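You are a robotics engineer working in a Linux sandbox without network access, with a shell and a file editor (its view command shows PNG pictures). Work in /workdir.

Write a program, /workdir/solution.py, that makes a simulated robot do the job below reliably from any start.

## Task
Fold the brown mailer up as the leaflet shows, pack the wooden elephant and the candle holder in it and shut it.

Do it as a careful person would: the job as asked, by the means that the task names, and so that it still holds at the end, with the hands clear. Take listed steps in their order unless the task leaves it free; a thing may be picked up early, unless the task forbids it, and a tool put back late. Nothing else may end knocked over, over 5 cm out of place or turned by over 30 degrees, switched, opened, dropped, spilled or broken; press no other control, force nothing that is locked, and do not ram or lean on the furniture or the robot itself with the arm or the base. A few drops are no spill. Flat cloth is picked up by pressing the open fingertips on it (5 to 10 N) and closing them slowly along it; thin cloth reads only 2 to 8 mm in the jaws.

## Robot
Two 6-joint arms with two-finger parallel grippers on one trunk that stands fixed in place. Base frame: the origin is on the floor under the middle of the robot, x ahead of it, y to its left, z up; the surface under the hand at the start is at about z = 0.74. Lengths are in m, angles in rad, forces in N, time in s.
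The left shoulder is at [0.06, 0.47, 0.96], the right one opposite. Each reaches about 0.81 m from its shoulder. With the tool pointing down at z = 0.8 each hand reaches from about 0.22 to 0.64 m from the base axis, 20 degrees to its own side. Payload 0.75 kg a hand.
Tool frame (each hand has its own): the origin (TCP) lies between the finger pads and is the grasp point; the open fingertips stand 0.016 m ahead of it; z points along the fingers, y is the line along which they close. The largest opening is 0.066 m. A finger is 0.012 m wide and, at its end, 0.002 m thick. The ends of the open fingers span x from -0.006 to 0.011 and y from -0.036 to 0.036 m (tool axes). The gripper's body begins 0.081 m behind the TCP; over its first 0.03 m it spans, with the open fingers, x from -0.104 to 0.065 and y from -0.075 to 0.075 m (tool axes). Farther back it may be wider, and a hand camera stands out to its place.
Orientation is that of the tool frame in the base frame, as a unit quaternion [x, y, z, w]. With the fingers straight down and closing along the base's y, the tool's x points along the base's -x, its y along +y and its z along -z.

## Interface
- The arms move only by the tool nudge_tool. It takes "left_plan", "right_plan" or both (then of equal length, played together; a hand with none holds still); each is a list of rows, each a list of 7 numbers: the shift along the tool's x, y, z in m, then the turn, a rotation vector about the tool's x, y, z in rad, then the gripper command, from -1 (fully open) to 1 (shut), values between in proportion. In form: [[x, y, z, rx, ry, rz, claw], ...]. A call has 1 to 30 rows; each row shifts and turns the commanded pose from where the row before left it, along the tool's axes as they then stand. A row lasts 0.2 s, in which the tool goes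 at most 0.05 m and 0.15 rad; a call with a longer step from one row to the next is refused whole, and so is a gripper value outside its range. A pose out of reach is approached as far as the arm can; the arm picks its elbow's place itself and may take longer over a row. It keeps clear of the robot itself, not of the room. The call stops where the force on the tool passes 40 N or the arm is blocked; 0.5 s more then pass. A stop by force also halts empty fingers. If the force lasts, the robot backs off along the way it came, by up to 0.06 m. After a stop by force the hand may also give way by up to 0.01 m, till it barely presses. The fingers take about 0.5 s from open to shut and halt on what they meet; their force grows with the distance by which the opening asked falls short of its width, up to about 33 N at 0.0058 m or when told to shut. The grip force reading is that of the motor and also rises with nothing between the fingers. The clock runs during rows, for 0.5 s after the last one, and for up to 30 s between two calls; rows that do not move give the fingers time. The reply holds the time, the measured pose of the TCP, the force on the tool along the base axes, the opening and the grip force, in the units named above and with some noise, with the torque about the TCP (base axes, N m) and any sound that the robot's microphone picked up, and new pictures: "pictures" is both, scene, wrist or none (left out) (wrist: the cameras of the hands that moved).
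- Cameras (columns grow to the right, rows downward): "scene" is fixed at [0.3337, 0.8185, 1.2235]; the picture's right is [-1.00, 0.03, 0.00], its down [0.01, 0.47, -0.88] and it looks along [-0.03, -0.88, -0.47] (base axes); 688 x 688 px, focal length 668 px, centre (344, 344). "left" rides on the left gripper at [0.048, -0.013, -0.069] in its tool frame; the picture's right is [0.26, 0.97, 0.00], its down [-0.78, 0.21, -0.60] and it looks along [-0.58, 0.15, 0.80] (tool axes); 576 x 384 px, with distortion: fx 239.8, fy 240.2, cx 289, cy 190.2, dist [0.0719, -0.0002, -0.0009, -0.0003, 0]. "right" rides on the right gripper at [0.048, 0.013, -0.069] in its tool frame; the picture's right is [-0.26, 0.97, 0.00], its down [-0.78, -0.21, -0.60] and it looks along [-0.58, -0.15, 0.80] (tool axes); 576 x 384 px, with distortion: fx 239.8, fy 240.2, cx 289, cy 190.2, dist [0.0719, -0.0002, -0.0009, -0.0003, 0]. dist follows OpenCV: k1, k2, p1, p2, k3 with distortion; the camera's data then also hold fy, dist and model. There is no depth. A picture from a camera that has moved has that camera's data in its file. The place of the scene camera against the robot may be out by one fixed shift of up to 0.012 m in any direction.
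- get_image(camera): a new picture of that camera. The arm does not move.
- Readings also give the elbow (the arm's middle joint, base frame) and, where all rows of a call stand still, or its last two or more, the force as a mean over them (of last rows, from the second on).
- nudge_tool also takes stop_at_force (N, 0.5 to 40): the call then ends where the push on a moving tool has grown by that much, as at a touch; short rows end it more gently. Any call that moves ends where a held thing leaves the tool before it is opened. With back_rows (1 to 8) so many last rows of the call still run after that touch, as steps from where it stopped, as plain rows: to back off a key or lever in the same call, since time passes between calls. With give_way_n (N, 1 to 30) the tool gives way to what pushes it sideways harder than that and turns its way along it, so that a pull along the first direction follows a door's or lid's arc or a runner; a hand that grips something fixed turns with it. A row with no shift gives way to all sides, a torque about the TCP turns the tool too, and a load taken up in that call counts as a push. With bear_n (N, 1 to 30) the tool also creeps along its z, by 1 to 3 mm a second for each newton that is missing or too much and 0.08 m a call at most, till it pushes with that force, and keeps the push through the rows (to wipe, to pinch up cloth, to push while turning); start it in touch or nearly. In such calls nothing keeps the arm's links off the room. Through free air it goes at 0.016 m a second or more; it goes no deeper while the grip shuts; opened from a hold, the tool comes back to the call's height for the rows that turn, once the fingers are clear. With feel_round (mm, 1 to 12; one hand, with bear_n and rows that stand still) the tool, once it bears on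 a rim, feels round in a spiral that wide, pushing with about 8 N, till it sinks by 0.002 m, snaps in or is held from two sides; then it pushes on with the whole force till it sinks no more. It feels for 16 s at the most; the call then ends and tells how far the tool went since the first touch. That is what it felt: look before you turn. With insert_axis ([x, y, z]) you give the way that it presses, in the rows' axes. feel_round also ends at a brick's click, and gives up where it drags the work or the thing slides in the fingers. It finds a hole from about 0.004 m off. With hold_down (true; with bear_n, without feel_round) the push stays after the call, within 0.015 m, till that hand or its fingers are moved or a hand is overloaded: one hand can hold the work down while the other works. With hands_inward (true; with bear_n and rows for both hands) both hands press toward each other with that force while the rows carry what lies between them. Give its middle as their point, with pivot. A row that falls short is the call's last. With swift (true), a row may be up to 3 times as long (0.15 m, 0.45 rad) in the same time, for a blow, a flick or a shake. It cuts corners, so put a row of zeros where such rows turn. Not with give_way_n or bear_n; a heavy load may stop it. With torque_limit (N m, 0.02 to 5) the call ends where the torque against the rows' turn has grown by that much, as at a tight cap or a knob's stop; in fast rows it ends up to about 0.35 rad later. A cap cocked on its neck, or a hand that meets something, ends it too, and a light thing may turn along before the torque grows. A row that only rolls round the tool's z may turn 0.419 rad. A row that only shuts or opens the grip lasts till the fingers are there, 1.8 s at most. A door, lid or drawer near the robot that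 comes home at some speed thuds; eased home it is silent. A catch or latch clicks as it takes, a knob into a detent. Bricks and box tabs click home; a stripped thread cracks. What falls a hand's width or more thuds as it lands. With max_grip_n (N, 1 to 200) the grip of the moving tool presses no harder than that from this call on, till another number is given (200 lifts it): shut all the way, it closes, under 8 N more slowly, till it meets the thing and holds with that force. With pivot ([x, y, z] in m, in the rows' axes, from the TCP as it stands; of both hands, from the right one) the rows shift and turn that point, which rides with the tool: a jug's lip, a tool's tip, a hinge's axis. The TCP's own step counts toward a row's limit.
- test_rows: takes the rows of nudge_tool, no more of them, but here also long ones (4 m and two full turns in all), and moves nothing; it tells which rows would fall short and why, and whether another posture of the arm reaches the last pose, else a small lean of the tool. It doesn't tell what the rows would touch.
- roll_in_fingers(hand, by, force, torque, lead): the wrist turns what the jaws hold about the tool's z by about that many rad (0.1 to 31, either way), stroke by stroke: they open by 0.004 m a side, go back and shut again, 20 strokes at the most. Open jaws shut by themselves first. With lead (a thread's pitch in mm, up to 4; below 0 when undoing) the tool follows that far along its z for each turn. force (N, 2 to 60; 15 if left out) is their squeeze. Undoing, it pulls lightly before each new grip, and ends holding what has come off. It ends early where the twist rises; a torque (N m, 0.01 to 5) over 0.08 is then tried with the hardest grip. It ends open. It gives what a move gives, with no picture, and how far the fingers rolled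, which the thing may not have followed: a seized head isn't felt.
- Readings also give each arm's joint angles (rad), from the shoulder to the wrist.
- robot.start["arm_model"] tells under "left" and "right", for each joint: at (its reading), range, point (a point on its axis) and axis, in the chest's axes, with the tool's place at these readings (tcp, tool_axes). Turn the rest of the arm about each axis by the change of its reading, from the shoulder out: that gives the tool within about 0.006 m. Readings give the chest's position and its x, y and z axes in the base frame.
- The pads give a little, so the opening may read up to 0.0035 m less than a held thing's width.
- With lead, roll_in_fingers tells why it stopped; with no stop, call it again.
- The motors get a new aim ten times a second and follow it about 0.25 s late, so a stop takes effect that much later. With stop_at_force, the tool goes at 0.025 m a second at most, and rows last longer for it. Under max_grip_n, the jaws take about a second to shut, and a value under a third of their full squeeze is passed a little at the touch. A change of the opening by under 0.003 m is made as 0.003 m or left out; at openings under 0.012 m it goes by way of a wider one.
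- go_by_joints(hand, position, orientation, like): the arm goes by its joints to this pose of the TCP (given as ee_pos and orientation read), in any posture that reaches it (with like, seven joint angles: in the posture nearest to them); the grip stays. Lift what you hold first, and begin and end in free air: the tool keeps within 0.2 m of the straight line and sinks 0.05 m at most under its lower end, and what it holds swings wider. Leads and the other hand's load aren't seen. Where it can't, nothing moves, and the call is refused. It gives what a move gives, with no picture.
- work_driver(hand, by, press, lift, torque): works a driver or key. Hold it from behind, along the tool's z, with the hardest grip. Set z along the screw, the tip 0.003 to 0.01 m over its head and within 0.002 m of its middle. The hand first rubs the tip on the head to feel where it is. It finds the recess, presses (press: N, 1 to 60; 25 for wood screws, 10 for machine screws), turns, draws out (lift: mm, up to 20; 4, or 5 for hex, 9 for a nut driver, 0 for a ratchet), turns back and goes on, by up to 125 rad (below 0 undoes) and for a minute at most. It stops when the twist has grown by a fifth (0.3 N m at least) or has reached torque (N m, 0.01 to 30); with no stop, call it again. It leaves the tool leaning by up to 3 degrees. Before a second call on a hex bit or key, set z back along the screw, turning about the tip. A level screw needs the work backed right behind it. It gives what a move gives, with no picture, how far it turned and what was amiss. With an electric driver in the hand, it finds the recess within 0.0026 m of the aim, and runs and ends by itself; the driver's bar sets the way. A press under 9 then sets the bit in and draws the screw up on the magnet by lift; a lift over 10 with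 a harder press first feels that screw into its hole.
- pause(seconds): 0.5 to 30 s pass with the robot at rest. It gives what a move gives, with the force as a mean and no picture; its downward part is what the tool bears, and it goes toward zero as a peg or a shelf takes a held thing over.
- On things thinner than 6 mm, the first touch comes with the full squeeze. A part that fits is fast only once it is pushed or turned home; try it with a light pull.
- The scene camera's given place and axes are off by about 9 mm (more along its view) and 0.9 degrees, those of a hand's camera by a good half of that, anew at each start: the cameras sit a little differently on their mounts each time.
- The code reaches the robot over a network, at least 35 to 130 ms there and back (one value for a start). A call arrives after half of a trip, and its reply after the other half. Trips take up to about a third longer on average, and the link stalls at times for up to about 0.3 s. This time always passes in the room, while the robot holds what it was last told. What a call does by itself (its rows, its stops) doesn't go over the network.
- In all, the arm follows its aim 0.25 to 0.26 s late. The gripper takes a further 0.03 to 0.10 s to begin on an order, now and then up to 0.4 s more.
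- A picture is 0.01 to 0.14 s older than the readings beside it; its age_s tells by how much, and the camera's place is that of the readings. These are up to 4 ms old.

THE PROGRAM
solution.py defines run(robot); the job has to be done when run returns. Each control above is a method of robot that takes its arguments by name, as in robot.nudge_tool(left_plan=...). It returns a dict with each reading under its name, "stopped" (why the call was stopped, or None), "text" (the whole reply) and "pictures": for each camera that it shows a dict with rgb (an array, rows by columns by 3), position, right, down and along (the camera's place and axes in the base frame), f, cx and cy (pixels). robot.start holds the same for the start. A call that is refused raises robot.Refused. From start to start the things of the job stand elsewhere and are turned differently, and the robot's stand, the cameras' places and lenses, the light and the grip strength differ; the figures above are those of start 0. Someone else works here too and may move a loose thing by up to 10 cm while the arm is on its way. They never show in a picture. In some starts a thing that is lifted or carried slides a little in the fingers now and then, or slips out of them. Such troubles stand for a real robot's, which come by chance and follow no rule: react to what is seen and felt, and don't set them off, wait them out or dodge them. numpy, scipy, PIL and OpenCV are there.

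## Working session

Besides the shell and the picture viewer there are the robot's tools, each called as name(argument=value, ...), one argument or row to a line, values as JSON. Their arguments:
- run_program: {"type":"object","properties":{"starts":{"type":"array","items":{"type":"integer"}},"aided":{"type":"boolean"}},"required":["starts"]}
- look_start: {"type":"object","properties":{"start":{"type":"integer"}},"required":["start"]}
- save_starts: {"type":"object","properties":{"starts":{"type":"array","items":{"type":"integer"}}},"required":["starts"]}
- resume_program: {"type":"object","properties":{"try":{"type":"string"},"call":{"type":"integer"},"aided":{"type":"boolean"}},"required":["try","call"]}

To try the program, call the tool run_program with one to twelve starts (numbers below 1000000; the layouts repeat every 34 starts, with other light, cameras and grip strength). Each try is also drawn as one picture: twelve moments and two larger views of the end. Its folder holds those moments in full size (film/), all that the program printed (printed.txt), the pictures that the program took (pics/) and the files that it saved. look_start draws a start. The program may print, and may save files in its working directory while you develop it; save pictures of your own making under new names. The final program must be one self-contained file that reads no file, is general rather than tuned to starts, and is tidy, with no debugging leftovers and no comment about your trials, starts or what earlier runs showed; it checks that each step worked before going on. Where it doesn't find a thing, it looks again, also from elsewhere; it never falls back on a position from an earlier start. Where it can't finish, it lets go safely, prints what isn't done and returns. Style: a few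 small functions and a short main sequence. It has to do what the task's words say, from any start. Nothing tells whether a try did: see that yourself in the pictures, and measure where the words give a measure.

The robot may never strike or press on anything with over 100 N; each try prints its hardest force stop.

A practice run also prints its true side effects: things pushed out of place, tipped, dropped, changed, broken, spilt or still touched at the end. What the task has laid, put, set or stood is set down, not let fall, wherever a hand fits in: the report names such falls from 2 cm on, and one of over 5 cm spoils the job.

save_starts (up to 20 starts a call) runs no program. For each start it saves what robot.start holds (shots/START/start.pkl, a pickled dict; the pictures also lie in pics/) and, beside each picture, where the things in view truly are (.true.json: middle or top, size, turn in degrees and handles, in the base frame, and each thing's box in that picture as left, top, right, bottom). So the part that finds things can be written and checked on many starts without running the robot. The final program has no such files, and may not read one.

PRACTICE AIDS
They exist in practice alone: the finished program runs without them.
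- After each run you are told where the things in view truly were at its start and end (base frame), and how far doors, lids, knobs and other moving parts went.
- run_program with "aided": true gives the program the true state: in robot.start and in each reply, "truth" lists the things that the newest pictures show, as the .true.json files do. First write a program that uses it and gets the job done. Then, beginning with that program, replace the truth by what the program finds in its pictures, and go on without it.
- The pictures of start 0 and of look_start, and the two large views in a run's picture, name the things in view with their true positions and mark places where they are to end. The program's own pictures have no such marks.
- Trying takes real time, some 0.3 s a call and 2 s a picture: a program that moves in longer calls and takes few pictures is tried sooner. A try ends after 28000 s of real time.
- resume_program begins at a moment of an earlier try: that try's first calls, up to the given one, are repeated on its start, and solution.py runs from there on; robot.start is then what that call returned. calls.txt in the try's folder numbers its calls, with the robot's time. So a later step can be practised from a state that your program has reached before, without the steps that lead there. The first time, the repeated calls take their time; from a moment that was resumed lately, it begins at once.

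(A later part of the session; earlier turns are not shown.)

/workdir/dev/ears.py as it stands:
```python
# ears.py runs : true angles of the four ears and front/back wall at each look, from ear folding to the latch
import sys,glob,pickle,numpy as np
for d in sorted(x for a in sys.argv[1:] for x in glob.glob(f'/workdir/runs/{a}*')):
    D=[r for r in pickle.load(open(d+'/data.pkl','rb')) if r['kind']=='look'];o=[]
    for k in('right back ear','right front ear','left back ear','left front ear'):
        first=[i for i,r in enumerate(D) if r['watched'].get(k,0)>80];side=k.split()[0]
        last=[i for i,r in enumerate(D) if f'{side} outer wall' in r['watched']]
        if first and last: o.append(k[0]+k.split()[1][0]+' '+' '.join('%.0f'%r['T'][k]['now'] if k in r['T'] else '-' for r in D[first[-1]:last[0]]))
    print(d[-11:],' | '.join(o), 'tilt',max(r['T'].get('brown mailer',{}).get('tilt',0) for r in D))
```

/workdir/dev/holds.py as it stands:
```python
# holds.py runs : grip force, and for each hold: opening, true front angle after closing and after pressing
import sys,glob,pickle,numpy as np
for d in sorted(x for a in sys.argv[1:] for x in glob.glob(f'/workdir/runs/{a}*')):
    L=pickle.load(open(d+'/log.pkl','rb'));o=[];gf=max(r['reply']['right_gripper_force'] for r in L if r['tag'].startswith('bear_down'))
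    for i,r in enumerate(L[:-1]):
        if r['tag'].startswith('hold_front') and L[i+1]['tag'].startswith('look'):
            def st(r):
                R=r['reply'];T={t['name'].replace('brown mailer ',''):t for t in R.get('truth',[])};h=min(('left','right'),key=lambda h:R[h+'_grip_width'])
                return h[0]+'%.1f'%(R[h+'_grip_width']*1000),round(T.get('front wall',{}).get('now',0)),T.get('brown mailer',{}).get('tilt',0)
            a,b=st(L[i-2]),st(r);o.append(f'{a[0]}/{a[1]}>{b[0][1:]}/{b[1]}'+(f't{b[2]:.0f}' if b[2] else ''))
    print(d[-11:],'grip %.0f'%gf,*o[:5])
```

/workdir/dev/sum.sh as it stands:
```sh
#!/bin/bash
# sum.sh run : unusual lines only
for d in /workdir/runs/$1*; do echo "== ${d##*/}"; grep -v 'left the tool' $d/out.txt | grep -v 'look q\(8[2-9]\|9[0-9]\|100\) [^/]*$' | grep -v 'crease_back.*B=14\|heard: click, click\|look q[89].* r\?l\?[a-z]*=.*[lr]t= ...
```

run_program(
  starts=[31,66,54,57,35,37,40,42,45,48],
  aided=true,
)

```text
start 31: the program ran to its end; ended at 1376 s after 821 calls; force stops 0; side effects: none; picture: runs/084_start31/film.png
truly, at the start (base frame, m): brown mailer middle [0.309, 0.039, 0.741], turned -74.0 degrees; wooden elephant middle [0.398, 0.346, 0.748], turned -159.0 degrees; brown mailer inside top [0.313, 0.04, 0.743], turned -74.0 degrees; candle holder middle [0.346, -0.274, 0.75], turned -100.0 degrees; brown mailer left back ear middle [0.362, 0.175, 0.741], turned to 0.0 degrees (shut 90.0, open 0.0); brown mailer left lid wing middle [0.452, 0.188, 0.741], turned to 0.0 degrees (shut 90.0, open 0.0); brown mailer right wall top middle [0.352, -0.113, 0.741], turned to 0.0 degrees (shut 90.0, open 0.0); brown mailer right inner wall middle [0.361, -0.145, 0.741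], turned to 0.0 degrees (shut 90.0, open 0.0); brown mailer right outer wall middle [0.343, -0.081, 0.741], turned to -0.0 degrees (shut 90.0, open 0.0); brown mailer left outer wall middle [0.275, 0.158, 0.741], turned to -0.0 degrees (shut 90.0, open 0.0); brown mailer back wall middle [0.395, 0.063, 0.741], turned to -0.0 degrees (shut 90.0, open 0.0); brown mailer left wall top middle [0.266, 0.191, 0.741], turned to 0.0 degrees (shut 90.0, open 0.0); brown mailer right front ear middle [0.256, -0.097, 0.741], turned to -0.0 degrees (shut 90.0, open 0.0); brown mailer lid middle [0.48, 0.087, 0.741], turned to -0.0 degrees (shut 90.0, open 0.0); brown mailer left inner wall middle [0.257, 0.223, 0.741], turned to 0.0 degrees (shut 90.0, open 0.0); brown mailer right back ear middle [0.425, -0.049, 0.741], turned to 0.0 degrees (shut 90.0, open 0.0)
truly, at the end (base frame, m): brown mailer middle [0.362, -0.014, 0.741], turned -90.0 degrees; brown mailer right wall top middle [0.362, -0.105, 0.803], turned to 87.7 degrees (shut 90.0, open 0.0); brown mailer left wall top middle [0.363, 0.076, 0.803], turned to 88.6 degrees (shut 90.0, open 0.0); brown mailer right outer wall middle [0.362, -0.108, 0.772], turned to 89.5 degrees (shut 90.0, open 0.0); brown mailer right inner wall middle [0.362, -0.101, 0.773], turned to 91.6 degrees (shut 90.0, open 0.0); brown mailer left lid wing middle [0.363, 0.067, 0.778], turned to 91.4 degrees (shut 90.0, open 0.0); brown mailer left outer wall middle [0.363, 0.079, 0.772], turned to 89.5 degrees (shut 90.0, open 0.0); brown mailer left inner wall middle [0.363, 0.072, 0.773], turned to 90.7 degrees (shut 90.0, open 0.0); brown mailer lid middle [0.363, -0.014, 0.8], turned to 91.5 degrees (shut 90.0, open 0.0); brown mailer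 back wall middle [0.421, -0.015, 0.772], turned to 90.8 degrees (shut 90.0, open 0.0); brown mailer front wall middle [0.303, -0.014, 0.772], turned to 89.4 degrees (shut 90.0, open 0.0); brown mailer tuck flap middle [0.306, -0.014, 0.771], turned to 88.1 degrees (shut 90.0, open 0.0)
truly, parts that move: brown mailer left back ear turns from 90 (shut) to 0 (open) degrees: 0 at the start, -44.4 to 170.6 on the way, 89.5 at the end; brown mailer left lid wing turns from 90 (shut) to 0 (open) degrees: 0 at the start, -17.5 to 155.9 on the way, 91.4 at the end; brown mailer right wall top turns from 90 (shut) to 0 (open) degrees: 0 at the start, -0.3 to 99.2 on the way, 87.7 at the end; brown mailer right inner wall turns from 90 (shut) to 0 (open) degrees: 0 at the start, 0 to 110.6 on the way, 91.6 at the end; brown mailer right outer wall turns from 90 (shut) to 0 (open) degrees: -0 at the start, -0 to 90.4 on the way, 89.5 at the end; brown mailer left outer wall turns from 90 (shut) to 0 (open) degrees: -0 at the start, -0 to 90.5 on the way, 89.5 at the end; brown mailer back wall turns from 90 (shut) to 0 (open) degrees: -0 at the start, -0 to 153 on the way, 90.8 at the end; brown mailer left wall top turns from 90 (shut) to 0 (open) degrees: 0 at the start, -0.1 to 94.2 on the way, 88.6 at the end
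pack the wooden elephant: the wooden elephant is not in the fingers
The mailer is folded, packed and shut.

start 66: the program ran to its end; ended at 1397 s after 795 calls; force stops 0; side effects: none; picture: runs/084_start66/film.png
truly, at the start (base frame, m): brown mailer middle [0.311, -0.021, 0.741], turned -106.0 degrees; wooden elephant middle [0.354, 0.294, 0.748], turned 11.0 degrees; brown mailer inside top [0.315, -0.022, 0.743], turned -106.0 degrees; candle holder middle [0.354, -0.293, 0.75], turned -60.0 degrees; brown mailer left front ear middle [0.257, 0.114, 0.741], turned to -0.0 degrees (shut 90.0, open 0.0); brown mailer left outer wall middle [0.344, 0.098, 0.741], turned to -0.0 degrees (shut 90.0, open 0.0); brown mailer right outer wall middle [0.277, -0.141, 0.741], turned to -0.0 degrees (shut 90.0, open 0.0); brown mailer left wall top middle [0.354, 0.131, 0.741], turned to 0.0 degrees (shut 90.0, open 0.0); brown mailer right wall top middle [0.268, -0.173, 0.741], turned to 0.0 degrees (shut 90.0, open 0.0); brown mailer right front ear middle [0.194, -0.109, 0.741], turned to -0.0 degrees (shut 90.0, open 0.0); brown mailer front wall middle [0.225, 0.003, 0.741], turned to 0.0 degrees (shut 90.0, open 0.0); brown mailer left inner wall middle [0.363, 0.163, 0.741], turned to 0.0 degrees (shut 90.0, open 0.0); brown mailer right inner wall middle [0.259, -0.205, 0.741], turned to 0.0 degrees (shut 90.0, open 0.0); brown mailer right back ear middle [0.364, -0.157, 0.741], turned to 0.0 degrees (shut 90.0, open 0.0); brown mailer left back ear middle [0.427, 0.067, 0.741], turned to 0.0 degrees (shut 90.0, open 0.0); brown mailer back wall middle [0.397, -0.046, 0.741], turned to -0.0 degrees (shut 90.0, open 0.0)
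truly, at the end (base frame, m): brown mailer middle [0.358, -0.01, 0.741], turned -90.0 degrees; brown mailer right wall top middle [0.359, -0.1, 0.803], turned to 88.3 degrees (shut 90.0, open 0.0); brown mailer left wall top middle [0.358, 0.08, 0.803], turned to 87.9 degrees (shut 90.0, open 0.0); brown mailer right outer wall middle [0.359, -0.103, 0.772], turned to 89.5 degrees (shut 90.0, open 0.0); brown mailer right inner wall middle [0.359, -0.096, 0.773], turned to 91.0 degrees (shut 90.0, open 0.0); brown mailer left lid wing middle [0.359, 0.07, 0.778], turned to 94.4 degrees (shut 90.0, open 0.0); brown mailer left outer wall middle [0.358, 0.084, 0.772], turned to 89.5 degrees (shut 90.0, open 0.0); brown mailer left inner wall middle [0.358, 0.076, 0.773], turned to 91.4 degrees (shut 90.0, open 0.0); brown mailer lid middle [0.359, -0.01, 0.8], turned to 91.5 degrees (shut 90.0, open 0.0); brown mailer back wall middle [0.417, -0.01, 0.772], turned to 90.8 degrees (shut 90.0, open 0.0); brown mailer front wall middle [0.299, -0.01, 0.772], turned to 89.4 degrees (shut 90.0, open 0.0); brown mailer tuck flap middle [0.302, -0.01, 0.771], turned to 88.1 degrees (shut 90.0, open 0.0)
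truly, parts that move: brown mailer left front ear turns from 90 (shut) to 0 (open) degrees: -0 at the start, -0 to 147.7 on the way, 89.5 at the end; brown mailer left outer wall turns from 90 (shut) to 0 (open) degrees: -0 at the start, -0 to 90.5 on the way, 89.5 at the end; brown mailer right outer wall turns from 90 (shut) to 0 (open) degrees: -0 at the start, -0 to 90.5 on the way, 89.5 at the end; brown mailer left wall top turns from 90 (shut) to 0 (open) degrees: 0 at the start, -0.1 to 90 on the way, 87.9 at the end; brown mailer right wall top turns from 90 (shut) to 0 (open) degrees: 0 at the start, -0.3 to 99 on the way, 88.3 at the end; brown mailer right front ear turns from 90 (shut) to 0 (open) degrees: -0 at the start, -0 to 156.7 on the way, 89.5 at the end; brown mailer front wall turns from 90 (shut) to 0 (open) degrees: 0 at the start, 0 to 95.1 on the way, 89.4 at the end; brown mailer left inner wall turns from 90 (shut) to 0 (open) degrees: 0 at the start, 0 to 110.3 on the way, 91.4 at the end
The mailer is folded, packed and shut.

start 54: the program ran to its end; ended at 1386 s after 821 calls; force stops 0; side effects: none; picture: runs/084_start54/film.png
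truly, at the start (base frame, m): brown mailer middle [0.318, -0.1, 0.741], turned -111.0 degrees; wooden elephant middle [0.352, 0.316, 0.748], turned 164.0 degrees; brown mailer inside top [0.321, -0.101, 0.743], turned -111.0 degrees; candle holder middle [0.377, -0.334, 0.75], turned -93.0 degrees; brown mailer left inner wall middle [0.385, 0.079, 0.741], turned to 0.0 degrees (shut 90.0, open 0.0); brown mailer left wall top middle [0.373, 0.048, 0.741], turned to 0.0 degrees (shut 90.0, open 0.0); brown mailer left outer wall middle [0.361, 0.016, 0.741], turned to -0.0 degrees (shut 90.0, open 0.0); brown mailer right back ear middle [0.359, -0.24, 0.741], turned to 0.0 degrees (shut 90.0, open 0.0); brown mailer left front ear middle [0.276, 0.04, 0.741], turned to -0.0 degrees (shut 90.0, open 0.0); brown mailer right outer wall middle [0.274, -0.216, 0.741], turned to -0.0 degrees (shut 90.0, open 0.0); brown mailer back wall middle [0.402, -0.131, 0.741], turned to -0.0 degrees (shut 90.0, open 0.0); brown mailer right wall top middle [0.262, -0.248, 0.741], turned to 0.0 degrees (shut 90.0, open 0.0); brown mailer right lid wing middle [0.448, -0.26, 0.741], turned to 0.0 degrees (shut 90.0, open 0.0); brown mailer right inner wall middle [0.25, -0.279, 0.741], turned to 0.0 degrees (shut 90.0, open 0.0); brown mailer left back ear middle [0.441, -0.022, 0.741], turned to 0.0 degrees (shut 90.0, open 0.0); brown mailer lid middle [0.484, -0.162, 0.741], turned to -0.0 degrees (shut 90.0, open 0.0)
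truly, at the end (base frame, m): brown mailer middle [0.358, -0.012, 0.741], turned -91.0 degrees; brown mailer right wall top middle [0.356, -0.102, 0.803], turned to 88.0 degrees (shut 90.0, open 0.0); brown mailer left wall top middle [0.359, 0.078, 0.803], turned to 87.2 degrees (shut 90.0, open 0.0); brown mailer right outer wall middle [0.356, -0.105, 0.772], turned to 89.5 degrees (shut 90.0, open 0.0); brown mailer right inner wall middle [0.356, -0.098, 0.773], turned to 91.3 degrees (shut 90.0, open 0.0); brown mailer lid middle [0.358, -0.012, 0.8], turned to 91.5 degrees (shut 90.0, open 0.0); brown mailer left lid wing middle [0.359, 0.069, 0.778], turned to 93.9 degrees (shut 90.0, open 0.0); brown mailer left outer wall middle [0.359, 0.082, 0.772], turned to 89.6 degrees (shut 90.0, open 0.0); brown mailer left inner wall middle [0.359, 0.074, 0.773], turned to 92.1 degrees (shut 90.0, open 0.0); brown mailer back wall middle [0.416, -0.013, 0.772], turned to 90.8 degrees (shut 90.0, open 0.0); brown mailer front wall middle [0.298, -0.011, 0.772], turned to 89.4 degrees (shut 90.0, open 0.0)
truly, parts that move: brown mailer left inner wall turns from 90 (shut) to 0 (open) degrees: 0 at the start, 0 to 110.2 on the way, 92.1 at the end; brown mailer left wall top turns from 90 (shut) to 0 (open) degrees: 0 at the start, -0.1 to 97.4 on the way, 87.2 at the end; brown mailer left outer wall turns from 90 (shut) to 0 (open) degrees: -0 at the start, -0 to 90.4 on the way, 89.6 at the end; brown mailer right back ear turns from 90 (shut) to 0 (open) degrees: 0 at the start, -41.3 to 172 on the way, 89.5 at the end; brown mailer left front ear turns from 90 (shut) to 0 (open) degrees: -0 at the start, -0 to 150.9 on the way, 89.5 at the end; brown mailer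 right outer wall turns from 90 (shut) to 0 (open) degrees: -0 at the start, -0 to 90.5 on the way, 89.5 at the end; brown mailer back wall turns from 90 (shut) to 0 (open) degrees: -0 at the start, -0 to 152.1 on the way, 90.8 at the end; brown mailer right wall top turns from 90 (shut) to 0 (open) degrees: 0 at the start, -0.4 to 99.2 on the way, 88 at the end
set the candle holder aside: the candle holder is not in the fingers
The mailer is folded, packed and shut.

start 57: the program ran to its end; ended at 1329 s after 771 calls; force stops 0; side effects: none; picture: runs/084_start57/film.png
truly, at the start (base frame, m): brown mailer middle [0.252, 0.005, 0.741], turned -78.0 degrees; wooden elephant middle [0.315, 0.352, 0.748], turned 28.0 degrees; brown mailer inside top [0.256, 0.006, 0.743], turned -78.0 degrees; candle holder middle [0.31, -0.289, 0.75], turned -109.0 degrees; brown mailer left lid wing middle [0.404, 0.146, 0.741], turned to 0.0 degrees (shut 90.0, open 0.0); brown mailer left back ear middle [0.314, 0.138, 0.741], turned to 0.0 degrees (shut 90.0, open 0.0); brown mailer right back ear middle [0.363, -0.089, 0.741], turned to 0.0 degrees (shut 90.0, open 0.0); brown mailer right inner wall middle [0.293, -0.181, 0.741], turned to 0.0 degrees (shut 90.0, open 0.0); brown mailer right wall top middle [0.286, -0.149, 0.741], turned to 0.0 degrees (shut 90.0, open 0.0); brown mailer right outer wall middle [0.279, -0.116, 0.741], turned to -0.0 degrees (shut 90.0, open 0.0); brown mailer lid middle [0.426, 0.043, 0.741], turned to -0.0 degrees (shut 90.0, open 0.0); brown mailer left wall top middle [0.218, 0.16, 0.741], turned to 0.0 degrees (shut 90.0, open 0.0); brown mailer right lid wing middle [0.449, -0.059, 0.741], turned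 to 0.0 degrees (shut 90.0, open 0.0); brown mailer left outer wall middle [0.226, 0.126, 0.741], turned to -0.0 degrees (shut 90.0, open 0.0); brown mailer left inner wall middle [0.211, 0.192, 0.741], turned to 0.0 degrees (shut 90.0, open 0.0); brown mailer back wall middle [0.34, 0.024, 0.741], turned to -0.0 degrees (shut 90.0, open 0.0)
truly, at the end (base frame, m): brown mailer middle [0.359, -0.009, 0.741], turned -89.0 degrees; brown mailer right wall top middle [0.36, -0.099, 0.803], turned to 87.3 degrees (shut 90.0, open 0.0); brown mailer left wall top middle [0.358, 0.081, 0.803], turned to 87.5 degrees (shut 90.0, open 0.0); brown mailer right outer wall middle [0.36, -0.103, 0.772], turned to 89.6 degrees (shut 90.0, open 0.0); brown mailer right inner wall middle [0.36, -0.095, 0.773], turned to 92.0 degrees (shut 90.0, open 0.0); brown mailer left lid wing middle [0.359, 0.071, 0.778], turned to 93.7 degrees (shut 90.0, open 0.0); brown mailer left outer wall middle [0.358, 0.084, 0.772], turned to 89.6 degrees (shut 90.0, open 0.0); brown mailer left inner wall middle [0.358, 0.077, 0.773], turned to 91.8 degrees (shut 90.0, open 0.0); brown mailer lid middle [0.36, -0.009, 0.8], turned to 91.5 degrees (shut 90.0, open 0.0); brown mailer back wall middle [0.418, -0.008, 0.772], turned to 90.8 degrees (shut 90.0, open 0.0); brown mailer front wall middle [0.3, -0.01, 0.772], turned to 89.4 degrees (shut 90.0, open 0.0); mailer leaflet middle [0.686, 0.081, 0.873], turned -96.0 degrees
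truly, parts that move: brown mailer left lid wing turns from 90 (shut) to 0 (open) degrees: 0 at the start, -20.9 to 159.8 on the way, 93.7 at the end; brown mailer left back ear turns from 90 (shut) to 0 (open) degrees: 0 at the start, -43.1 to 166.5 on the way, 89.5 at the end; brown mailer right back ear turns from 90 (shut) to 0 (open) degrees: 0 at the start, -43.1 to 172 on the way, 89.5 at the end; brown mailer right inner wall turns from 90 (shut) to 0 (open) degrees: 0 at the start, 0 to 110.9 on the way, 92 at the end; brown mailer right wall top turns from 90 (shut) to 0 (open) degrees: 0 at the start, -0.4 to 99.2 on the way, 87.3 at the end; brown mailer right outer wall turns from 90 (shut) to 0 (open) degrees: -0 at the start, -0 to 90.4 on the way, 89.6 at the end; brown mailer lid turns from 90 (shut) to 0 (open) degrees: -0 at the start, -0.7 to 91.5 on the way, 91.5 at the end; brown mailer left wall top turns from 90 (shut) to 0 (open) degrees: 0 at the start, -0.1 to 98.4 on the way, 87.5 at the end
The mailer is folded, packed and shut.

start 35: the program ran to its end; ended at 1356 s after 795 calls; force stops 0; side effects: none; picture: runs/084_start35/film.png
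truly, at the start (base frame, m): brown mailer middle [0.308, -0.029, 0.741], turned -125.0 degrees; wooden elephant middle [0.349, 0.325, 0.748], turned -15.0 degrees; brown mailer inside top [0.311, -0.032, 0.743], turned -125.0 degrees; candle holder middle [0.335, -0.319, 0.75], turned -91.0 degrees; brown mailer left inner wall middle [0.417, 0.127, 0.741], turned to 0.0 degrees (shut 90.0, open 0.0); brown mailer left wall top middle [0.398, 0.1, 0.741], turned to 0.0 degrees (shut 90.0, open 0.0); brown mailer left front ear middle [0.302, 0.116, 0.741], turned to -0.0 degrees (shut 90.0, open 0.0); brown mailer left outer wall middle [0.379, 0.072, 0.741], turned to -0.0 degrees (shut 90.0, open 0.0); brown mailer right lid wing middle [0.394, -0.217, 0.741], turned to 0.0 degrees (shut 90.0, open 0.0); brown mailer right back ear middle [0.314, -0.175, 0.741], turned to 0.0 degrees (shut 90.0, open 0.0); brown mailer left back ear middle [0.447, 0.015, 0.741], turned to 0.0 degrees (shut 90.0, open 0.0); brown mailer lid middle [0.453, -0.131, 0.741], turned to -0.0 degrees (shut 90.0, open 0.0); brown mailer back wall middle [0.381, -0.081, 0.741], turned to -0.0 degrees (shut 90.0, open 0.0); brown mailer front wall middle [0.235, 0.022, 0.741], turned to 0.0 degrees (shut 90.0, open 0.0); brown mailer right outer wall middle [0.237, -0.131, 0.741], turned to -0.0 degrees (shut 90.0, open 0.0); brown mailer right wall top middle [0.217, -0.159, 0.741], turned to 0.0 degrees (shut 90.0, open 0.0)
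truly, at the end (base frame, m): brown mailer middle [0.365, -0.012, 0.741], turned -90.0 degrees; brown mailer right wall top middle [0.365, -0.102, 0.803], turned to 88.9 degrees (shut 90.0, open 0.0); brown mailer left wall top middle [0.365, 0.079, 0.803], turned to 86.8 degrees (shut 90.0, open 0.0); brown mailer right outer wall middle [0.365, -0.105, 0.772], turned to 89.5 degrees (shut 90.0, open 0.0); brown mailer right inner wall middle [0.365, -0.098, 0.773], turned to 90.4 degrees (shut 90.0, open 0.0); brown mailer lid middle [0.366, -0.012, 0.8], turned to 91.5 degrees (shut 90.0, open 0.0); brown mailer left lid wing middle [0.366, 0.069, 0.778], turned to 93.6 degrees (shut 90.0, open 0.0); brown mailer left outer wall middle [0.365, 0.082, 0.772], turned to 89.6 degrees (shut 90.0, open 0.0); brown mailer left inner wall middle [0.365, 0.075, 0.773], turned to 92.5 degrees (shut 90.0, open 0.0); brown mailer back wall middle [0.424, -0.012, 0.772], turned to 90.8 degrees (shut 90.0, open 0.0); brown mailer front wall middle [0.306, -0.012, 0.772], turned to 89.4 degrees (shut 90.0, open 0.0)
truly, parts that move: brown mailer left inner wall turns from 90 (shut) to 0 (open) degrees: 0 at the start, 0 to 109.6 on the way, 92.5 at the end; brown mailer left wall top turns from 90 (shut) to 0 (open) degrees: 0 at the start, -0.1 to 93.5 on the way, 86.8 at the end; brown mailer left front ear turns from 90 (shut) to 0 (open) degrees: -0 at the start, -0 to 151.4 on the way, 89.5 at the end; brown mailer left outer wall turns from 90 (shut) to 0 (open) degrees: -0 at the start, -0 to 90.4 on the way, 89.6 at the end; brown mailer right lid wing turns from 90 (shut) to 0 (open) degrees: 0 at the start, 0 to 160.5 on the way, 93.9 at the end; brown mailer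 right back ear turns from 90 (shut) to 0 (open) degrees: 0 at the start, -41.9 to 172 on the way, 89.5 at the end; brown mailer left back ear turns from 90 (shut) to 0 (open) degrees: 0 at the start, -41.9 to 172 on the way, 89.5 at the end; brown mailer lid turns from 90 (shut) to 0 (open) degrees: -0 at the start, -1.2 to 91.5 on the way, 91.5 at the end
The mailer is folded, packed and shut.

start 37: the program ran to its end; ended at 1413 s after 795 calls; force stops 0; side effects: none; picture: runs/084_start37/film.png
truly, at the start (base frame, m): brown mailer middle [0.317, -0.011, 0.741], turned -65.0 degrees; wooden elephant middle [0.37, 0.319, 0.748], turned -83.0 degrees; brown mailer inside top [0.32, -0.01, 0.743], turned -65.0 degrees; candle holder middle [0.359, -0.317, 0.75], turned -75.0 degrees; brown mailer right wall top middle [0.383, -0.155, 0.741], turned to 0.0 degrees (shut 90.0, open 0.0); brown mailer right inner wall middle [0.397, -0.185, 0.741], turned to 0.0 degrees (shut 90.0, open 0.0); brown mailer right outer wall middle [0.368, -0.124, 0.741], turned to -0.0 degrees (shut 90.0, open 0.0); brown mailer right back ear middle [0.445, -0.08, 0.741], turned to 0.0 degrees (shut 90.0, open 0.0); brown mailer right front ear middle [0.285, -0.154, 0.741], turned to -0.0 degrees (shut 90.0, open 0.0); brown mailer left back ear middle [0.348, 0.131, 0.741], turned to 0.0 degrees (shut 90.0, open 0.0); brown mailer left outer wall middle [0.265, 0.101, 0.741], turned to -0.0 degrees (shut 90.0, open 0.0); brown mailer left wall top middle [0.25, 0.132, 0.741], turned to 0.0 degrees (shut 90.0, open 0.0); brown mailer left inner wall middle [0.236, 0.162, 0.741], turned to 0.0 degrees (shut 90.0, open 0.0); brown mailer left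 lid wing middle [0.435, 0.158, 0.741], turned to 0.0 degrees (shut 90.0, open 0.0); brown mailer back wall middle [0.398, 0.026, 0.741], turned to -0.0 degrees (shut 90.0, open 0.0); brown mailer right lid wing middle [0.522, -0.032, 0.741], turned to 0.0 degrees (shut 90.0, open 0.0)
truly, at the end (base frame, m): brown mailer middle [0.368, -0.009, 0.741], turned -90.0 degrees; brown mailer right wall top middle [0.368, -0.099, 0.803], turned to 87.9 degrees (shut 90.0, open 0.0); brown mailer left wall top middle [0.367, 0.081, 0.803], turned to 87.0 degrees (shut 90.0, open 0.0); brown mailer right outer wall middle [0.368, -0.103, 0.772], turned to 89.6 degrees (shut 90.0, open 0.0); brown mailer right inner wall middle [0.368, -0.095, 0.773], turned to 91.5 degrees (shut 90.0, open 0.0); brown mailer left lid wing middle [0.367, 0.072, 0.778], turned to 92.9 degrees (shut 90.0, open 0.0); brown mailer left outer wall middle [0.367, 0.085, 0.772], turned to 89.6 degrees (shut 90.0, open 0.0); brown mailer left inner wall middle [0.367, 0.077, 0.773], turned to 92.3 degrees (shut 90.0, open 0.0); brown mailer lid middle [0.368, -0.009, 0.8], turned to 91.3 degrees (shut 90.0, open 0.0); brown mailer back wall middle [0.426, -0.009, 0.772], turned to 91.0 degrees (shut 90.0, open 0.0); brown mailer front wall middle [0.308, -0.01, 0.772], turned to 89.3 degrees (shut 90.0, open 0.0); brown mailer tuck flap middle [0.311, -0.009, 0.771], turned to 88.3 degrees (shut 90.0, open 0.0)
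truly, parts that move: brown mailer right wall top turns from 90 (shut) to 0 (open) degrees: 0 at the start, -0.3 to 99.2 on the way, 87.9 at the end; brown mailer right inner wall turns from 90 (shut) to 0 (open) degrees: 0 at the start, 0 to 109.9 on the way, 91.5 at the end; brown mailer right outer wall turns from 90 (shut) to 0 (open) degrees: -0 at the start, -0 to 90.5 on the way, 89.6 at the end; brown mailer right back ear turns from 90 (shut) to 0 (open) degrees: 0 at the start, -48.4 to 172 on the way, 89.5 at the end; brown mailer right front ear turns from 90 (shut) to 0 (open) degrees: -0 at the start, -0 to 153.2 on the way, 89.5 at the end; brown mailer left back ear turns from 90 (shut) to 0 (open) degrees: 0 at the start, -48.4 to 167.6 on the way, 89.5 at the end; brown mailer left outer wall turns from 90 (shut) to 0 (open) degrees: -0 at the start, -0 to 90.4 on the way, 89.6 at the end; brown mailer left wall top turns from 90 (shut) to 0 (open) degrees: 0 at the start, -0.1 to 99.1 on the way, 87 at the end
The mailer is folded, packed and shut.

start 40: the program ran to its end; ended at 1306 s after 774 calls; force stops 0; side effects: none; picture: runs/084_start40/film.png
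truly, at the start (base frame, m): brown mailer middle [0.271, 0.011, 0.741], turned -117.0 degrees; wooden elephant middle [0.288, 0.389, 0.748], turned -160.0 degrees; brown mailer inside top [0.274, 0.009, 0.743], turned -117.0 degrees; candle holder middle [0.321, -0.273, 0.75], turned -97.0 degrees; brown mailer back wall middle [0.351, -0.03, 0.741], turned to -0.0 degrees (shut 90.0, open 0.0); brown mailer right back ear middle [0.296, -0.133, 0.741], turned to 0.0 degrees (shut 90.0, open 0.0); brown mailer lid middle [0.429, -0.07, 0.741], turned to -0.0 degrees (shut 90.0, open 0.0); brown mailer right lid wing middle [0.382, -0.164, 0.741], turned to 0.0 degrees (shut 90.0, open 0.0); brown mailer left inner wall middle [0.358, 0.181, 0.741], turned to 0.0 degrees (shut 90.0, open 0.0); brown mailer right outer wall middle [0.214, -0.099, 0.741], turned to -0.0 degrees (shut 90.0, open 0.0); brown mailer left wall top middle [0.343, 0.151, 0.741], turned to 0.0 degrees (shut 90.0, open 0.0); brown mailer tuck flap middle [0.504, -0.109, 0.741], turned to -0.0 degrees (shut 90.0, open 0.0); brown mailer left back ear middle [0.402, 0.074, 0.741], turned to 0.0 degrees (shut 90.0, open 0.0); brown mailer left lid wing middle [0.477, 0.022, 0.741], turned to 0.0 degrees (shut 90.0, open 0.0); brown mailer left outer wall middle [0.328, 0.121, 0.741], turned to -0.0 degrees (shut 90.0, open 0.0); brown mailer front wall middle [0.192, 0.052, 0.741], turned to 0.0 degrees (shut 90.0, open 0.0)
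truly, at the end (base frame, m): brown mailer middle [0.357, -0.011, 0.741], turned -90.0 degrees; brown mailer right wall top middle [0.356, -0.102, 0.803], turned to 87.5 degrees (shut 90.0, open 0.0); brown mailer left wall top middle [0.357, 0.079, 0.803], turned to 87.0 degrees (shut 90.0, open 0.0); brown mailer right outer wall middle [0.356, -0.105, 0.772], turned to 89.6 degrees (shut 90.0, open 0.0); brown mailer right inner wall middle [0.356, -0.098, 0.773], turned to 91.8 degrees (shut 90.0, open 0.0); brown mailer lid middle [0.357, -0.011, 0.8], turned to 91.5 degrees (shut 90.0, open 0.0); brown mailer left lid wing middle [0.357, 0.069, 0.778], turned to 94.4 degrees (shut 90.0, open 0.0); brown mailer left outer wall middle [0.357, 0.082, 0.772], turned to 89.6 degrees (shut 90.0, open 0.0); brown mailer left inner wall middle [0.357, 0.075, 0.773], turned to 92.3 degrees (shut 90.0, open 0.0); brown mailer back wall middle [0.415, -0.012, 0.772], turned to 90.8 degrees (shut 90.0, open 0.0); brown mailer front wall middle [0.297, -0.011, 0.772], turned to 89.3 degrees (shut 90.0, open 0.0); brown mailer tuck flap middle [0.3, -0.011, 0.771], turned to 88.1 degrees (shut 90.0, open 0.0); mailer leaflet middle [0.699, 0.084, 0.873], turned -96.0 degrees
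truly, parts that move: brown mailer back wall turns from 90 (shut) to 0 (open) degrees: -0 at the start, -0 to 152.8 on the way, 90.8 at the end; brown mailer right back ear turns from 90 (shut) to 0 (open) degrees: 0 at the start, -43.7 to 172 on the way, 89.5 at the end; brown mailer lid turns from 90 (shut) to 0 (open) degrees: -0 at the start, -0.3 to 91.5 on the way, 91.5 at the end; brown mailer right lid wing turns from 90 (shut) to 0 (open) degrees: 0 at the start, 0 to 160.9 on the way, 94.9 at the end; brown mailer left inner wall turns from 90 (shut) to 0 (open) degrees: 0 at the start, 0 to 111 on the way, 92.3 at the end; brown mailer right outer wall turns from 90 (shut) to 0 (open) degrees: -0 at the start, -0 to 90.4 on the way, 89.6 at the end; brown mailer left wall top turns from 90 (shut) to 0 (open) degrees: 0 at the start, -0.1 to 95.1 on the way, 87 at the end; brown mailer tuck flap turns from 90 (shut) to 0 (open) degrees: -0 at the start, -0 to 120.3 on the way, 88.1 at the end
The mailer is folded, packed and shut.

start 42: the program ran to its end; ended at 1354 s after 770 calls; force stops 0; side effects: none; picture: runs/084_start42/film.png
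truly, at the start (base frame, m): brown mailer middle [0.256, 0.086, 0.741], turned -67.0 degrees; wooden elephant middle [0.306, 0.4, 0.748], turned 175.0 degrees; brown mailer inside top [0.26, 0.087, 0.743], turned -67.0 degrees; candle holder middle [0.328, -0.244, 0.75], turned -83.0 degrees; brown mailer left lid wing middle [0.379, 0.252, 0.741], turned to 0.0 degrees (shut 90.0, open 0.0); brown mailer left back ear middle [0.292, 0.227, 0.741], turned to 0.0 degrees (shut 90.0, open 0.0); brown mailer right wall top middle [0.318, -0.059, 0.741], turned to 0.0 degrees (shut 90.0, open 0.0); brown mailer right outer wall middle [0.305, -0.028, 0.741], turned to -0.0 degrees (shut 90.0, open 0.0); brown mailer right inner wall middle [0.331, -0.09, 0.741], turned to 0.0 degrees (shut 90.0, open 0.0); brown mailer right front ear middle [0.22, -0.056, 0.741], turned to -0.0 degrees (shut 90.0, open 0.0); brown mailer left inner wall middle [0.181, 0.262, 0.741], turned to 0.0 degrees (shut 90.0, open 0.0); brown mailer left wall top middle [0.194, 0.231, 0.741], turned to 0.0 degrees (shut 90.0, open 0.0); brown mailer left outer wall middle [0.208, 0.2, 0.741], turned to -0.0 degrees (shut 90.0, open 0.0); brown mailer lid middle [0.419, 0.155, 0.741], turned to -0.0 degrees (shut 90.0, open 0.0); brown mailer right back ear middle [0.383, 0.013, 0.741], turned to 0.0 degrees (shut 90.0, open 0.0); brown mailer back wall middle [0.339, 0.121, 0.741], turned to -0.0 degrees (shut 90.0, open 0.0)
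truly, at the end (base frame, m): brown mailer middle [0.358, -0.014, 0.741], turned -89.0 degrees; brown mailer right wall top middle [0.358, -0.104, 0.803], turned to 88.3 degrees (shut 90.0, open 0.0); brown mailer left wall top middle [0.357, 0.076, 0.803], turned to 87.8 degrees (shut 90.0, open 0.0); brown mailer right lid wing middle [0.359, -0.095, 0.778], turned to 92.5 degrees (shut 90.0, open 0.0); brown mailer right outer wall middle [0.358, -0.107, 0.772], turned to 89.5 degrees (shut 90.0, open 0.0); brown mailer right inner wall middle [0.358, -0.1, 0.773], turned to 91.0 degrees (shut 90.0, open 0.0); brown mailer left lid wing middle [0.357, 0.067, 0.778], turned to 92.1 degrees (shut 90.0, open 0.0); brown mailer left outer wall middle [0.357, 0.08, 0.772], turned to 89.5 degrees (shut 90.0, open 0.0); brown mailer lid middle [0.358, -0.014, 0.8], turned to 91.5 degrees (shut 90.0, open 0.0); brown mailer left inner wall middle [0.357, 0.073, 0.773], turned to 91.5 degrees (shut 90.0, open 0.0); brown mailer back wall middle [0.416, -0.013, 0.772], turned to 90.8 degrees (shut 90.0, open 0.0); brown mailer front wall middle [0.298, -0.014, 0.772], turned to 89.4 degrees (shut 90.0, open 0.0); brown mailer tuck flap middle [0.301, -0.014, 0.771], turned to 88.1 degrees (shut 90.0, open 0.0)
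truly, parts that move: brown mailer left lid wing turns from 90 (shut) to 0 (open) degrees: 0 at the start, -18.5 to 157 on the way, 92.1 at the end; brown mailer left back ear turns from 90 (shut) to 0 (open) degrees: 0 at the start, -40.9 to 166.6 on the way, 89.5 at the end; brown mailer right wall top turns from 90 (shut) to 0 (open) degrees: 0 at the start, -0.3 to 99.2 on the way, 88.3 at the end; brown mailer right outer wall turns from 90 (shut) to 0 (open) degrees: -0 at the start, -0 to 90.4 on the way, 89.5 at the end; brown mailer right inner wall turns from 90 (shut) to 0 (open) degrees: 0 at the start, 0 to 105.4 on the way, 91 at the end; brown mailer right front ear turns from 90 (shut) to 0 (open) degrees: -0 at the start, -0 to 160.6 on the way, 89.5 at the end; brown mailer left inner wall turns from 90 (shut) to 0 (open) degrees: 0 at the start, 0 to 110.4 on the way, 91.5 at the end; brown mailer left wall top turns from 90 (shut) to 0 (open) degrees: 0 at the start, -0.1 to 90.8 on the way, 87.8 at the end
pack the wooden elephant: the wooden elephant is not in the fingers
The mailer is folded, packed and shut.

start 45: the program ran to its end; ended at 1335 s after 794 calls; force stops 0; side effects: none; picture: runs/084_start45/film.png
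truly, at the start (base frame, m): brown mailer middle [0.303, -0.074, 0.741], turned -111.0 degrees; wooden elephant middle [0.358, 0.246, 0.748], turned -144.0 degrees; brown mailer inside top [0.307, -0.075, 0.743], turned -111.0 degrees; candle holder middle [0.381, -0.321, 0.75], turned -85.0 degrees; brown mailer right back ear middle [0.344, -0.214, 0.741], turned to 0.0 degrees (shut 90.0, open 0.0); brown mailer left front ear middle [0.262, 0.066, 0.741], turned to -0.0 degrees (shut 90.0, open 0.0); brown mailer right lid wing middle [0.432, -0.235, 0.741], turned to 0.0 degrees (shut 90.0, open 0.0); brown mailer left wall top middle [0.359, 0.074, 0.741], turned to 0.0 degrees (shut 90.0, open 0.0); brown mailer left outer wall middle [0.347, 0.042, 0.741], turned to -0.0 degrees (shut 90.0, open 0.0); brown mailer right outer wall middle [0.259, -0.19, 0.741], turned to -0.0 degrees (shut 90.0, open 0.0); brown mailer left inner wall middle [0.371, 0.105, 0.741], turned to 0.0 degrees (shut 90.0, open 0.0); brown mailer right wall top middle [0.247, -0.221, 0.741], turned to 0.0 degrees (shut 90.0, open 0.0); brown mailer back wall middle [0.387, -0.106, 0.741], turned to -0.0 degrees (shut 90.0, open 0.0); brown mailer right inner wall middle [0.235, -0.252, 0.741], turned to 0.0 degrees (shut 90.0, open 0.0); brown mailer lid middle [0.469, -0.137, 0.741], turned to -0.0 degrees (shut 90.0, open 0.0); brown mailer front wall middle [0.22, -0.042, 0.741], turned to 0.0 degrees (shut 90.0, open 0.0)
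truly, at the end (base frame, m): brown mailer middle [0.361, -0.008, 0.741], turned -90.0 degrees; brown mailer right wall top middle [0.361, -0.098, 0.803], turned to 87.6 degrees (shut 90.0, open 0.0); brown mailer left wall top middle [0.362, 0.082, 0.803], turned to 87.5 degrees (shut 90.0, open 0.0); brown mailer right inner wall middle [0.361, -0.095, 0.773], turned to 91.8 degrees (shut 90.0, open 0.0); brown mailer lid middle [0.362, -0.008, 0.8], turned to 91.5 degrees (shut 90.0, open 0.0); brown mailer left lid wing middle [0.362, 0.073, 0.778], turned to 92.7 degrees (shut 90.0, open 0.0); brown mailer left outer wall middle [0.362, 0.085, 0.772], turned to 89.6 degrees (shut 90.0, open 0.0); brown mailer left inner wall middle [0.362, 0.078, 0.773], turned to 91.8 degrees (shut 90.0, open 0.0); brown mailer back wall middle [0.42, -0.009, 0.772], turned to 90.8 degrees (shut 90.0, open 0.0); brown mailer front wall middle [0.302, -0.008, 0.772], turned to 89.4 degrees (shut 90.0, open 0.0)
truly, parts that move: brown mailer right back ear turns from 90 (shut) to 0 (open) degrees: 0 at the start, -48.8 to 172 on the way, 89.5 at the end; brown mailer left front ear turns from 90 (shut) to 0 (open) degrees: -0 at the start, -0 to 152.2 on the way, 89.5 at the end; brown mailer right lid wing turns from 90 (shut) to 0 (open) degrees: 0 at the start, -0.9 to 156.5 on the way, 91.7 at the end; brown mailer left wall top turns from 90 (shut) to 0 (open) degrees: 0 at the start, -0.1 to 95 on the way, 87.5 at the end; brown mailer left outer wall turns from 90 (shut) to 0 (open) degrees: -0 at the start, -0 to 90.5 on the way, 89.6 at the end; brown mailer right outer wall turns from 90 (shut) to 0 (open) degrees: -0 at the start, -0 to 90.5 on the way, 89.6 at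 the end; brown mailer left inner wall turns from 90 (shut) to 0 (open) degrees: 0 at the start, 0 to 109.9 on the way, 91.8 at the end; brown mailer right wall top turns from 90 (shut) to 0 (open) degrees: 0 at the start, -0.6 to 99.1 on the way, 87.6 at the end
The mailer is folded, packed and shut.

start 48: the program ran to its end; ended at 1451 s after 836 calls; force stops 0; side effects: none; picture: runs/084_start48/film.png
truly, at the start (base frame, m): brown mailer middle [0.319, -0.108, 0.741], turned -82.0 degrees; wooden elephant middle [0.407, 0.196, 0.748], turned -47.0 degrees; brown mailer inside top [0.323, -0.107, 0.743], turned -82.0 degrees; candle holder middle [0.444, -0.32, 0.75], turned -113.0 degrees; brown mailer left inner wall middle [0.292, 0.081, 0.741], turned to 0.0 degrees (shut 90.0, open 0.0); brown mailer left wall top middle [0.297, 0.048, 0.741], turned to 0.0 degrees (shut 90.0, open 0.0); brown mailer left back ear middle [0.39, 0.019, 0.741], turned to 0.0 degrees (shut 90.0, open 0.0); brown mailer left outer wall middle [0.302, 0.015, 0.741], turned to -0.0 degrees (shut 90.0, open 0.0); brown mailer right inner wall middle [0.346, -0.297, 0.741], turned to 0.0 degrees (shut 90.0, open 0.0); brown mailer right wall top middle [0.341, -0.264, 0.741], turned to 0.0 degrees (shut 90.0, open 0.0); brown mailer left lid wing middle [0.481, 0.02, 0.741], turned to 0.0 degrees (shut 90.0, open 0.0); brown mailer right outer wall middle [0.336, -0.231, 0.741], turned to -0.0 degrees (shut 90.0, open 0.0); brown mailer left front ear middle [0.216, -0.005, 0.741], turned to -0.0 degrees (shut 90.0, open 0.0); brown mailer right back ear middle [0.422, -0.211, 0.741], turned to 0.0 degrees (shut 90.0, open 0.0); brown mailer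 back wall middle [0.408, -0.096, 0.741], turned to -0.0 degrees (shut 90.0, open 0.0); brown mailer right front ear middle [0.248, -0.235, 0.741], turned to -0.0 degrees (shut 90.0, open 0.0)
truly, at the end (base frame, m): brown mailer middle [0.36, -0.019, 0.741], turned -90.0 degrees; brown mailer right wall top middle [0.36, -0.109, 0.803], turned to 87.4 degrees (shut 90.0, open 0.0); brown mailer left wall top middle [0.361, 0.071, 0.803], turned to 85.0 degrees (shut 90.0, open 0.0); brown mailer right outer wall middle [0.36, -0.112, 0.772], turned to 89.6 degrees (shut 90.0, open 0.0); brown mailer right inner wall middle [0.36, -0.105, 0.773], turned to 91.9 degrees (shut 90.0, open 0.0); brown mailer left lid wing middle [0.361, 0.062, 0.778], turned to 93.7 degrees (shut 90.0, open 0.0); brown mailer left outer wall middle [0.361, 0.075, 0.772], turned to 89.6 degrees (shut 90.0, open 0.0); brown mailer lid middle [0.361, -0.019, 0.8], turned to 91.4 degrees (shut 90.0, open 0.0); brown mailer back wall middle [0.419, -0.019, 0.772], turned to 90.9 degrees (shut 90.0, open 0.0); brown mailer front wall middle [0.301, -0.019, 0.772], turned to 89.3 degrees (shut 90.0, open 0.0)
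truly, parts that move: brown mailer left inner wall turns from 90 (shut) to 0 (open) degrees: 0 at the start, 0 to 110.9 on the way, 94.3 at the end; brown mailer left wall top turns from 90 (shut) to 0 (open) degrees: 0 at the start, 0 to 86.3 on the way, 85 at the end; brown mailer left back ear turns from 90 (shut) to 0 (open) degrees: 0 at the start, -53.7 to 167.9 on the way, 89.5 at the end; brown mailer left outer wall turns from 90 (shut) to 0 (open) degrees: -0 at the start, -0 to 90.7 on the way, 89.6 at the end; brown mailer right inner wall turns from 90 (shut) to 0 (open) degrees: 0 at the start, 0 to 110.4 on the way, 91.9 at the end; brown mailer right wall top turns from 90 (shut) to 0 (open) degrees: 0 at the start, -0.3 to 98.7 on the way, 87.4 at the end; brown mailer left lid wing turns from 90 (shut) to 0 (open) degrees: 0 at the start, -19.7 to 159.9 on the way, 93.7 at the end; brown mailer right outer wall turns from 90 (shut) to 0 (open) degrees: -0 at the start, -0 to 90.4 on the way, 89.6 at the end
The mailer is folded, packed and shut.
```

```bash
cd /workdir; dev/sum.sh 084 2>&1 | cut -c1-190 | head -120; python dev/holds.py 084 | cut -c1-200;  python dev/ears.py 084 | cut -c1-200
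```

```text
== 084_start31
cal [0.98] [305.8  42.9  16.5] warp [-2.7  4.4  0.7] [ 0.5  0.1  0.2 -4.   2.5  4.1] [ 0.7  0.1 -0.3 -0.2 -0.6  0.5]
#521 look q91 389 -1 -1   lo=90 lt=90 li=96/91
>> pack the wooden elephant: the wooden elephant is not in the fingers
#821 look q88 359 -9 0   lid=85/92 tk=81/88
== 084_start35
cal [0.98] [308.5 -31.  -35.8] warp [ 1.1 -1.9 -0.8] [ 0.8  0.   0.3 -0.7 -2.3  0.8] [-1.1  0.2 -0.4  0.9  2.7  1.2]
#590 look q90 386 0 0   ro=82 rt=96/89 ri=90
#795 look q87 365 -14 -1   lid=86/92 tk=80/88
== 084_start37
cal [0.98] [311.2 -10.5  24.7] warp [-5.3  1.  -0.1] [ 0.7 -0.1 -0.4 -2.1  1.7  0.1] [-0.1  0.2 -0.1 -0.1  2.1  0.6]
#522 look q91 389 -1 -1   lo=90 lt=89 li=97/92
#795 look q88 362 -8 0   lid=86/91 tk=79/88
== 084_start40
cal [0.85] [274.4  11.1 -27.4] warp [ 3.4 -0.  -0.1] [ 1.2  0.3 -0.2 -3.6 -0.8 -2.4] [ 0.7  0.4 -0.7 -2.8 -0.3 -0.2]
#774 look q88 360 -11 0   lid=86/92 tk=78/88
== 084_start42
cal [0.9] [259.9  86.3  23.1] warp [3.9 0.6 0.1] [ 0.3  0.1  0.1 -1.2 -1.4 -0. ] [-0.7 -0.2  0.6  2.4 -1.7 -2.8]
#383 look q96 390 2 0   F=84 rfe=93/85
#401 look q96 391 2 -1   B=63 lbe=98 rfe=92/85
#417 look q98 391 1 -1   lfe=89 rfe=92/85
#431 look q95 389 1 0   B=88 lw=-3 rfe=92/85
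#449 look q91 388 0 0   lo=50 lt=48 rfe=92/85
#485 look q91 387 0 0   F=90 rfe=91/85
>> pack the wooden elephant: the wooden elephant is not in the fingers
#770 look q89 361 -12 1   lid=86/92 tk=79/88
== 084_start45
cal [0.97] [299.7 -77.6 -21.1] warp [-3.  -3.9 -0.3] [-0.8 -0.  -0.1  2.8  0.9 -0.7] [ 1.  -0.1 -0.5 -4.4  1.6  1.4]
#794 look q87 358 -12 0   lid=86/92 tk=79/88
== 084_start48
cal [0.98] [ 320.2 -106.3    8. ] warp [1.2 1.7 0. ] [ 1.1  0.1 -0.4 -3.6 -0.2 -2.2] [-0.2  0.3  0.2  0.6 -0.5 -2.8]
#107 look q60,30,73,62 320 -107 8   lfe=-38/-0 rw=100/0
#139 look q84 320 -107 8   lfe=-38/-0 rw=101/0
#168 look q81 265 -8 3   lfe=-38/0 rw=99/0
#192 look q81 253 3 0   lfe=-39/0 rw=98/0
#216 look q81 253 2 -1   lfe=-39/0 lw=19 rw=97/0
#242 look q81 253 1 -1   B=49 lfe=-39/0 rw=96/0
#266 look q74,95 316 0 0  
#565 look q92 388 -1 -1   lo=90 lt=90/85 li=96
#836 look q88 361 -17 0   lid=86/91 tk=77/88
== 084_start54
cal [0.98] [325.6 -95.6 -20.3] warp [7.4 4.3 0.3] [ 0.1  0.5  0.5 -1.6 -2.2 -2.6] [-0.3 -0.4 -0.6  2.  -1.9 -1.5]
>> set the candle holder aside: the candle holder is not in the fingers
#459 look q94 389 3 0   F=88 rfe=92/84
#475 look q96 390 3 -1   B=64 lbe=96 rfe=91/84
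#491 look q94 390 3 -1   lfe=88 rfe=91/84
#505 look q96 389 4 0   B=88 lw=-4 rfe=91/84
#523 look q91 387 2 0   lo=49 lt=47 rfe=91/84
#560 look q92 388 0 -1   F=90 rfe=90/84
#592 look q90 384 -1 -1   rfe=84/91 ro=50 rt=49
#821 look q88 364 -8 0   lid=85/92 tk=81/88
== 084_start57
cal [0.98] [255.9   4.3  12.3] warp [ 3.7 -1.  -0. ] [ 0.4  0.1 -0.1 -1.5 -0.8 -0.2] [ 0.4  0.4  0.  -1.6 -0.9 -3.9]
#771 look q87 362 -9 1   lid=86/92 tk=79/88
== 084_start66
cal [0.97] [313.9 -20.1 -15.6] warp [3.  1.1 0.2] [-0.5  0.3  0.   0.9 -0.2  3.7] [-0.4 -0.1 -0.1  2.2 -1.4 -0.8]
#795 look q87 361 -8 0   lid=85/92 tk=80/88
084_start31 grip 16
084_start35 grip 26
084_start37 grip 18
084_start40 grip 26
084_start42 grip 26
084_start45 grip 19
084_start48 grip 26
084_start54 grip 23
084_start57 grip 24
084_start66 grip 23
084_start31 rb 101 101 101 101 101 101 101 101 101 101 101 | rf 90 90 86 86 86 86 86 86 86 86 | lb 100 100 100 | lf 86 86 tilt 0
084_start35 rb 101 101 101 101 101 101 101 101 101 101 101 | rf 88 88 85 85 85 85 85 85 85 85 | lb 101 101 101 | lf 88 88 tilt 0
084_start37 rb 101 101 101 101 101 101 101 101 101 101 101 | rf 90 90 86 86 86 86 86 86 86 86 | lb 98 98 98 | lf 89 89 tilt 0
084_start40 rb 101 101 101 101 101 101 101 101 101 101 101 | rf 89 89 86 86 86 86 86 86 86 86 | lb 100 100 100 | lf 90 89 tilt 0
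084_start42 rb 100 100 100 100 100 100 100 100 100 100 100 | rf 94 94 85 85 85 85 85 85 85 85 | lb 98 98 98 | lf 88 88 tilt 0
084_start45 rb 101 101 101 101 101 101 101 101 101 101 101 | rf 88 88 86 86 86 86 86 86 86 86 | lb 100 100 99 | lf 89 89 tilt 0
084_start48 rb 101 101 101 101 101 101 101 101 101 101 101 101 101 | rf 90 90 87 87 87 87 87 87 86 86 86 86 | lb 98 98 98 | lf 88 88 tilt 0
084_start54 rb 101 101 101 101 101 101 101 101 101 101 101 | rf 92 92 84 84 84 84 84 84 84 84 | lb 98 98 97 | lf 88 88 tilt 0
084_start57 rb 101 101 101 101 101 101 101 101 101 101 101 | rf 91 91 87 87 87 87 87 87 87 87 | lb 98 98 97 | lf 88 88 tilt 0
084_start66 rb 97 97 97 97 97 97 97 97 97 97 97 | rf 92 92 88 88 88 88 88 88 88 88 | lb 101 101 101 | lf 86 86 tilt 0
```

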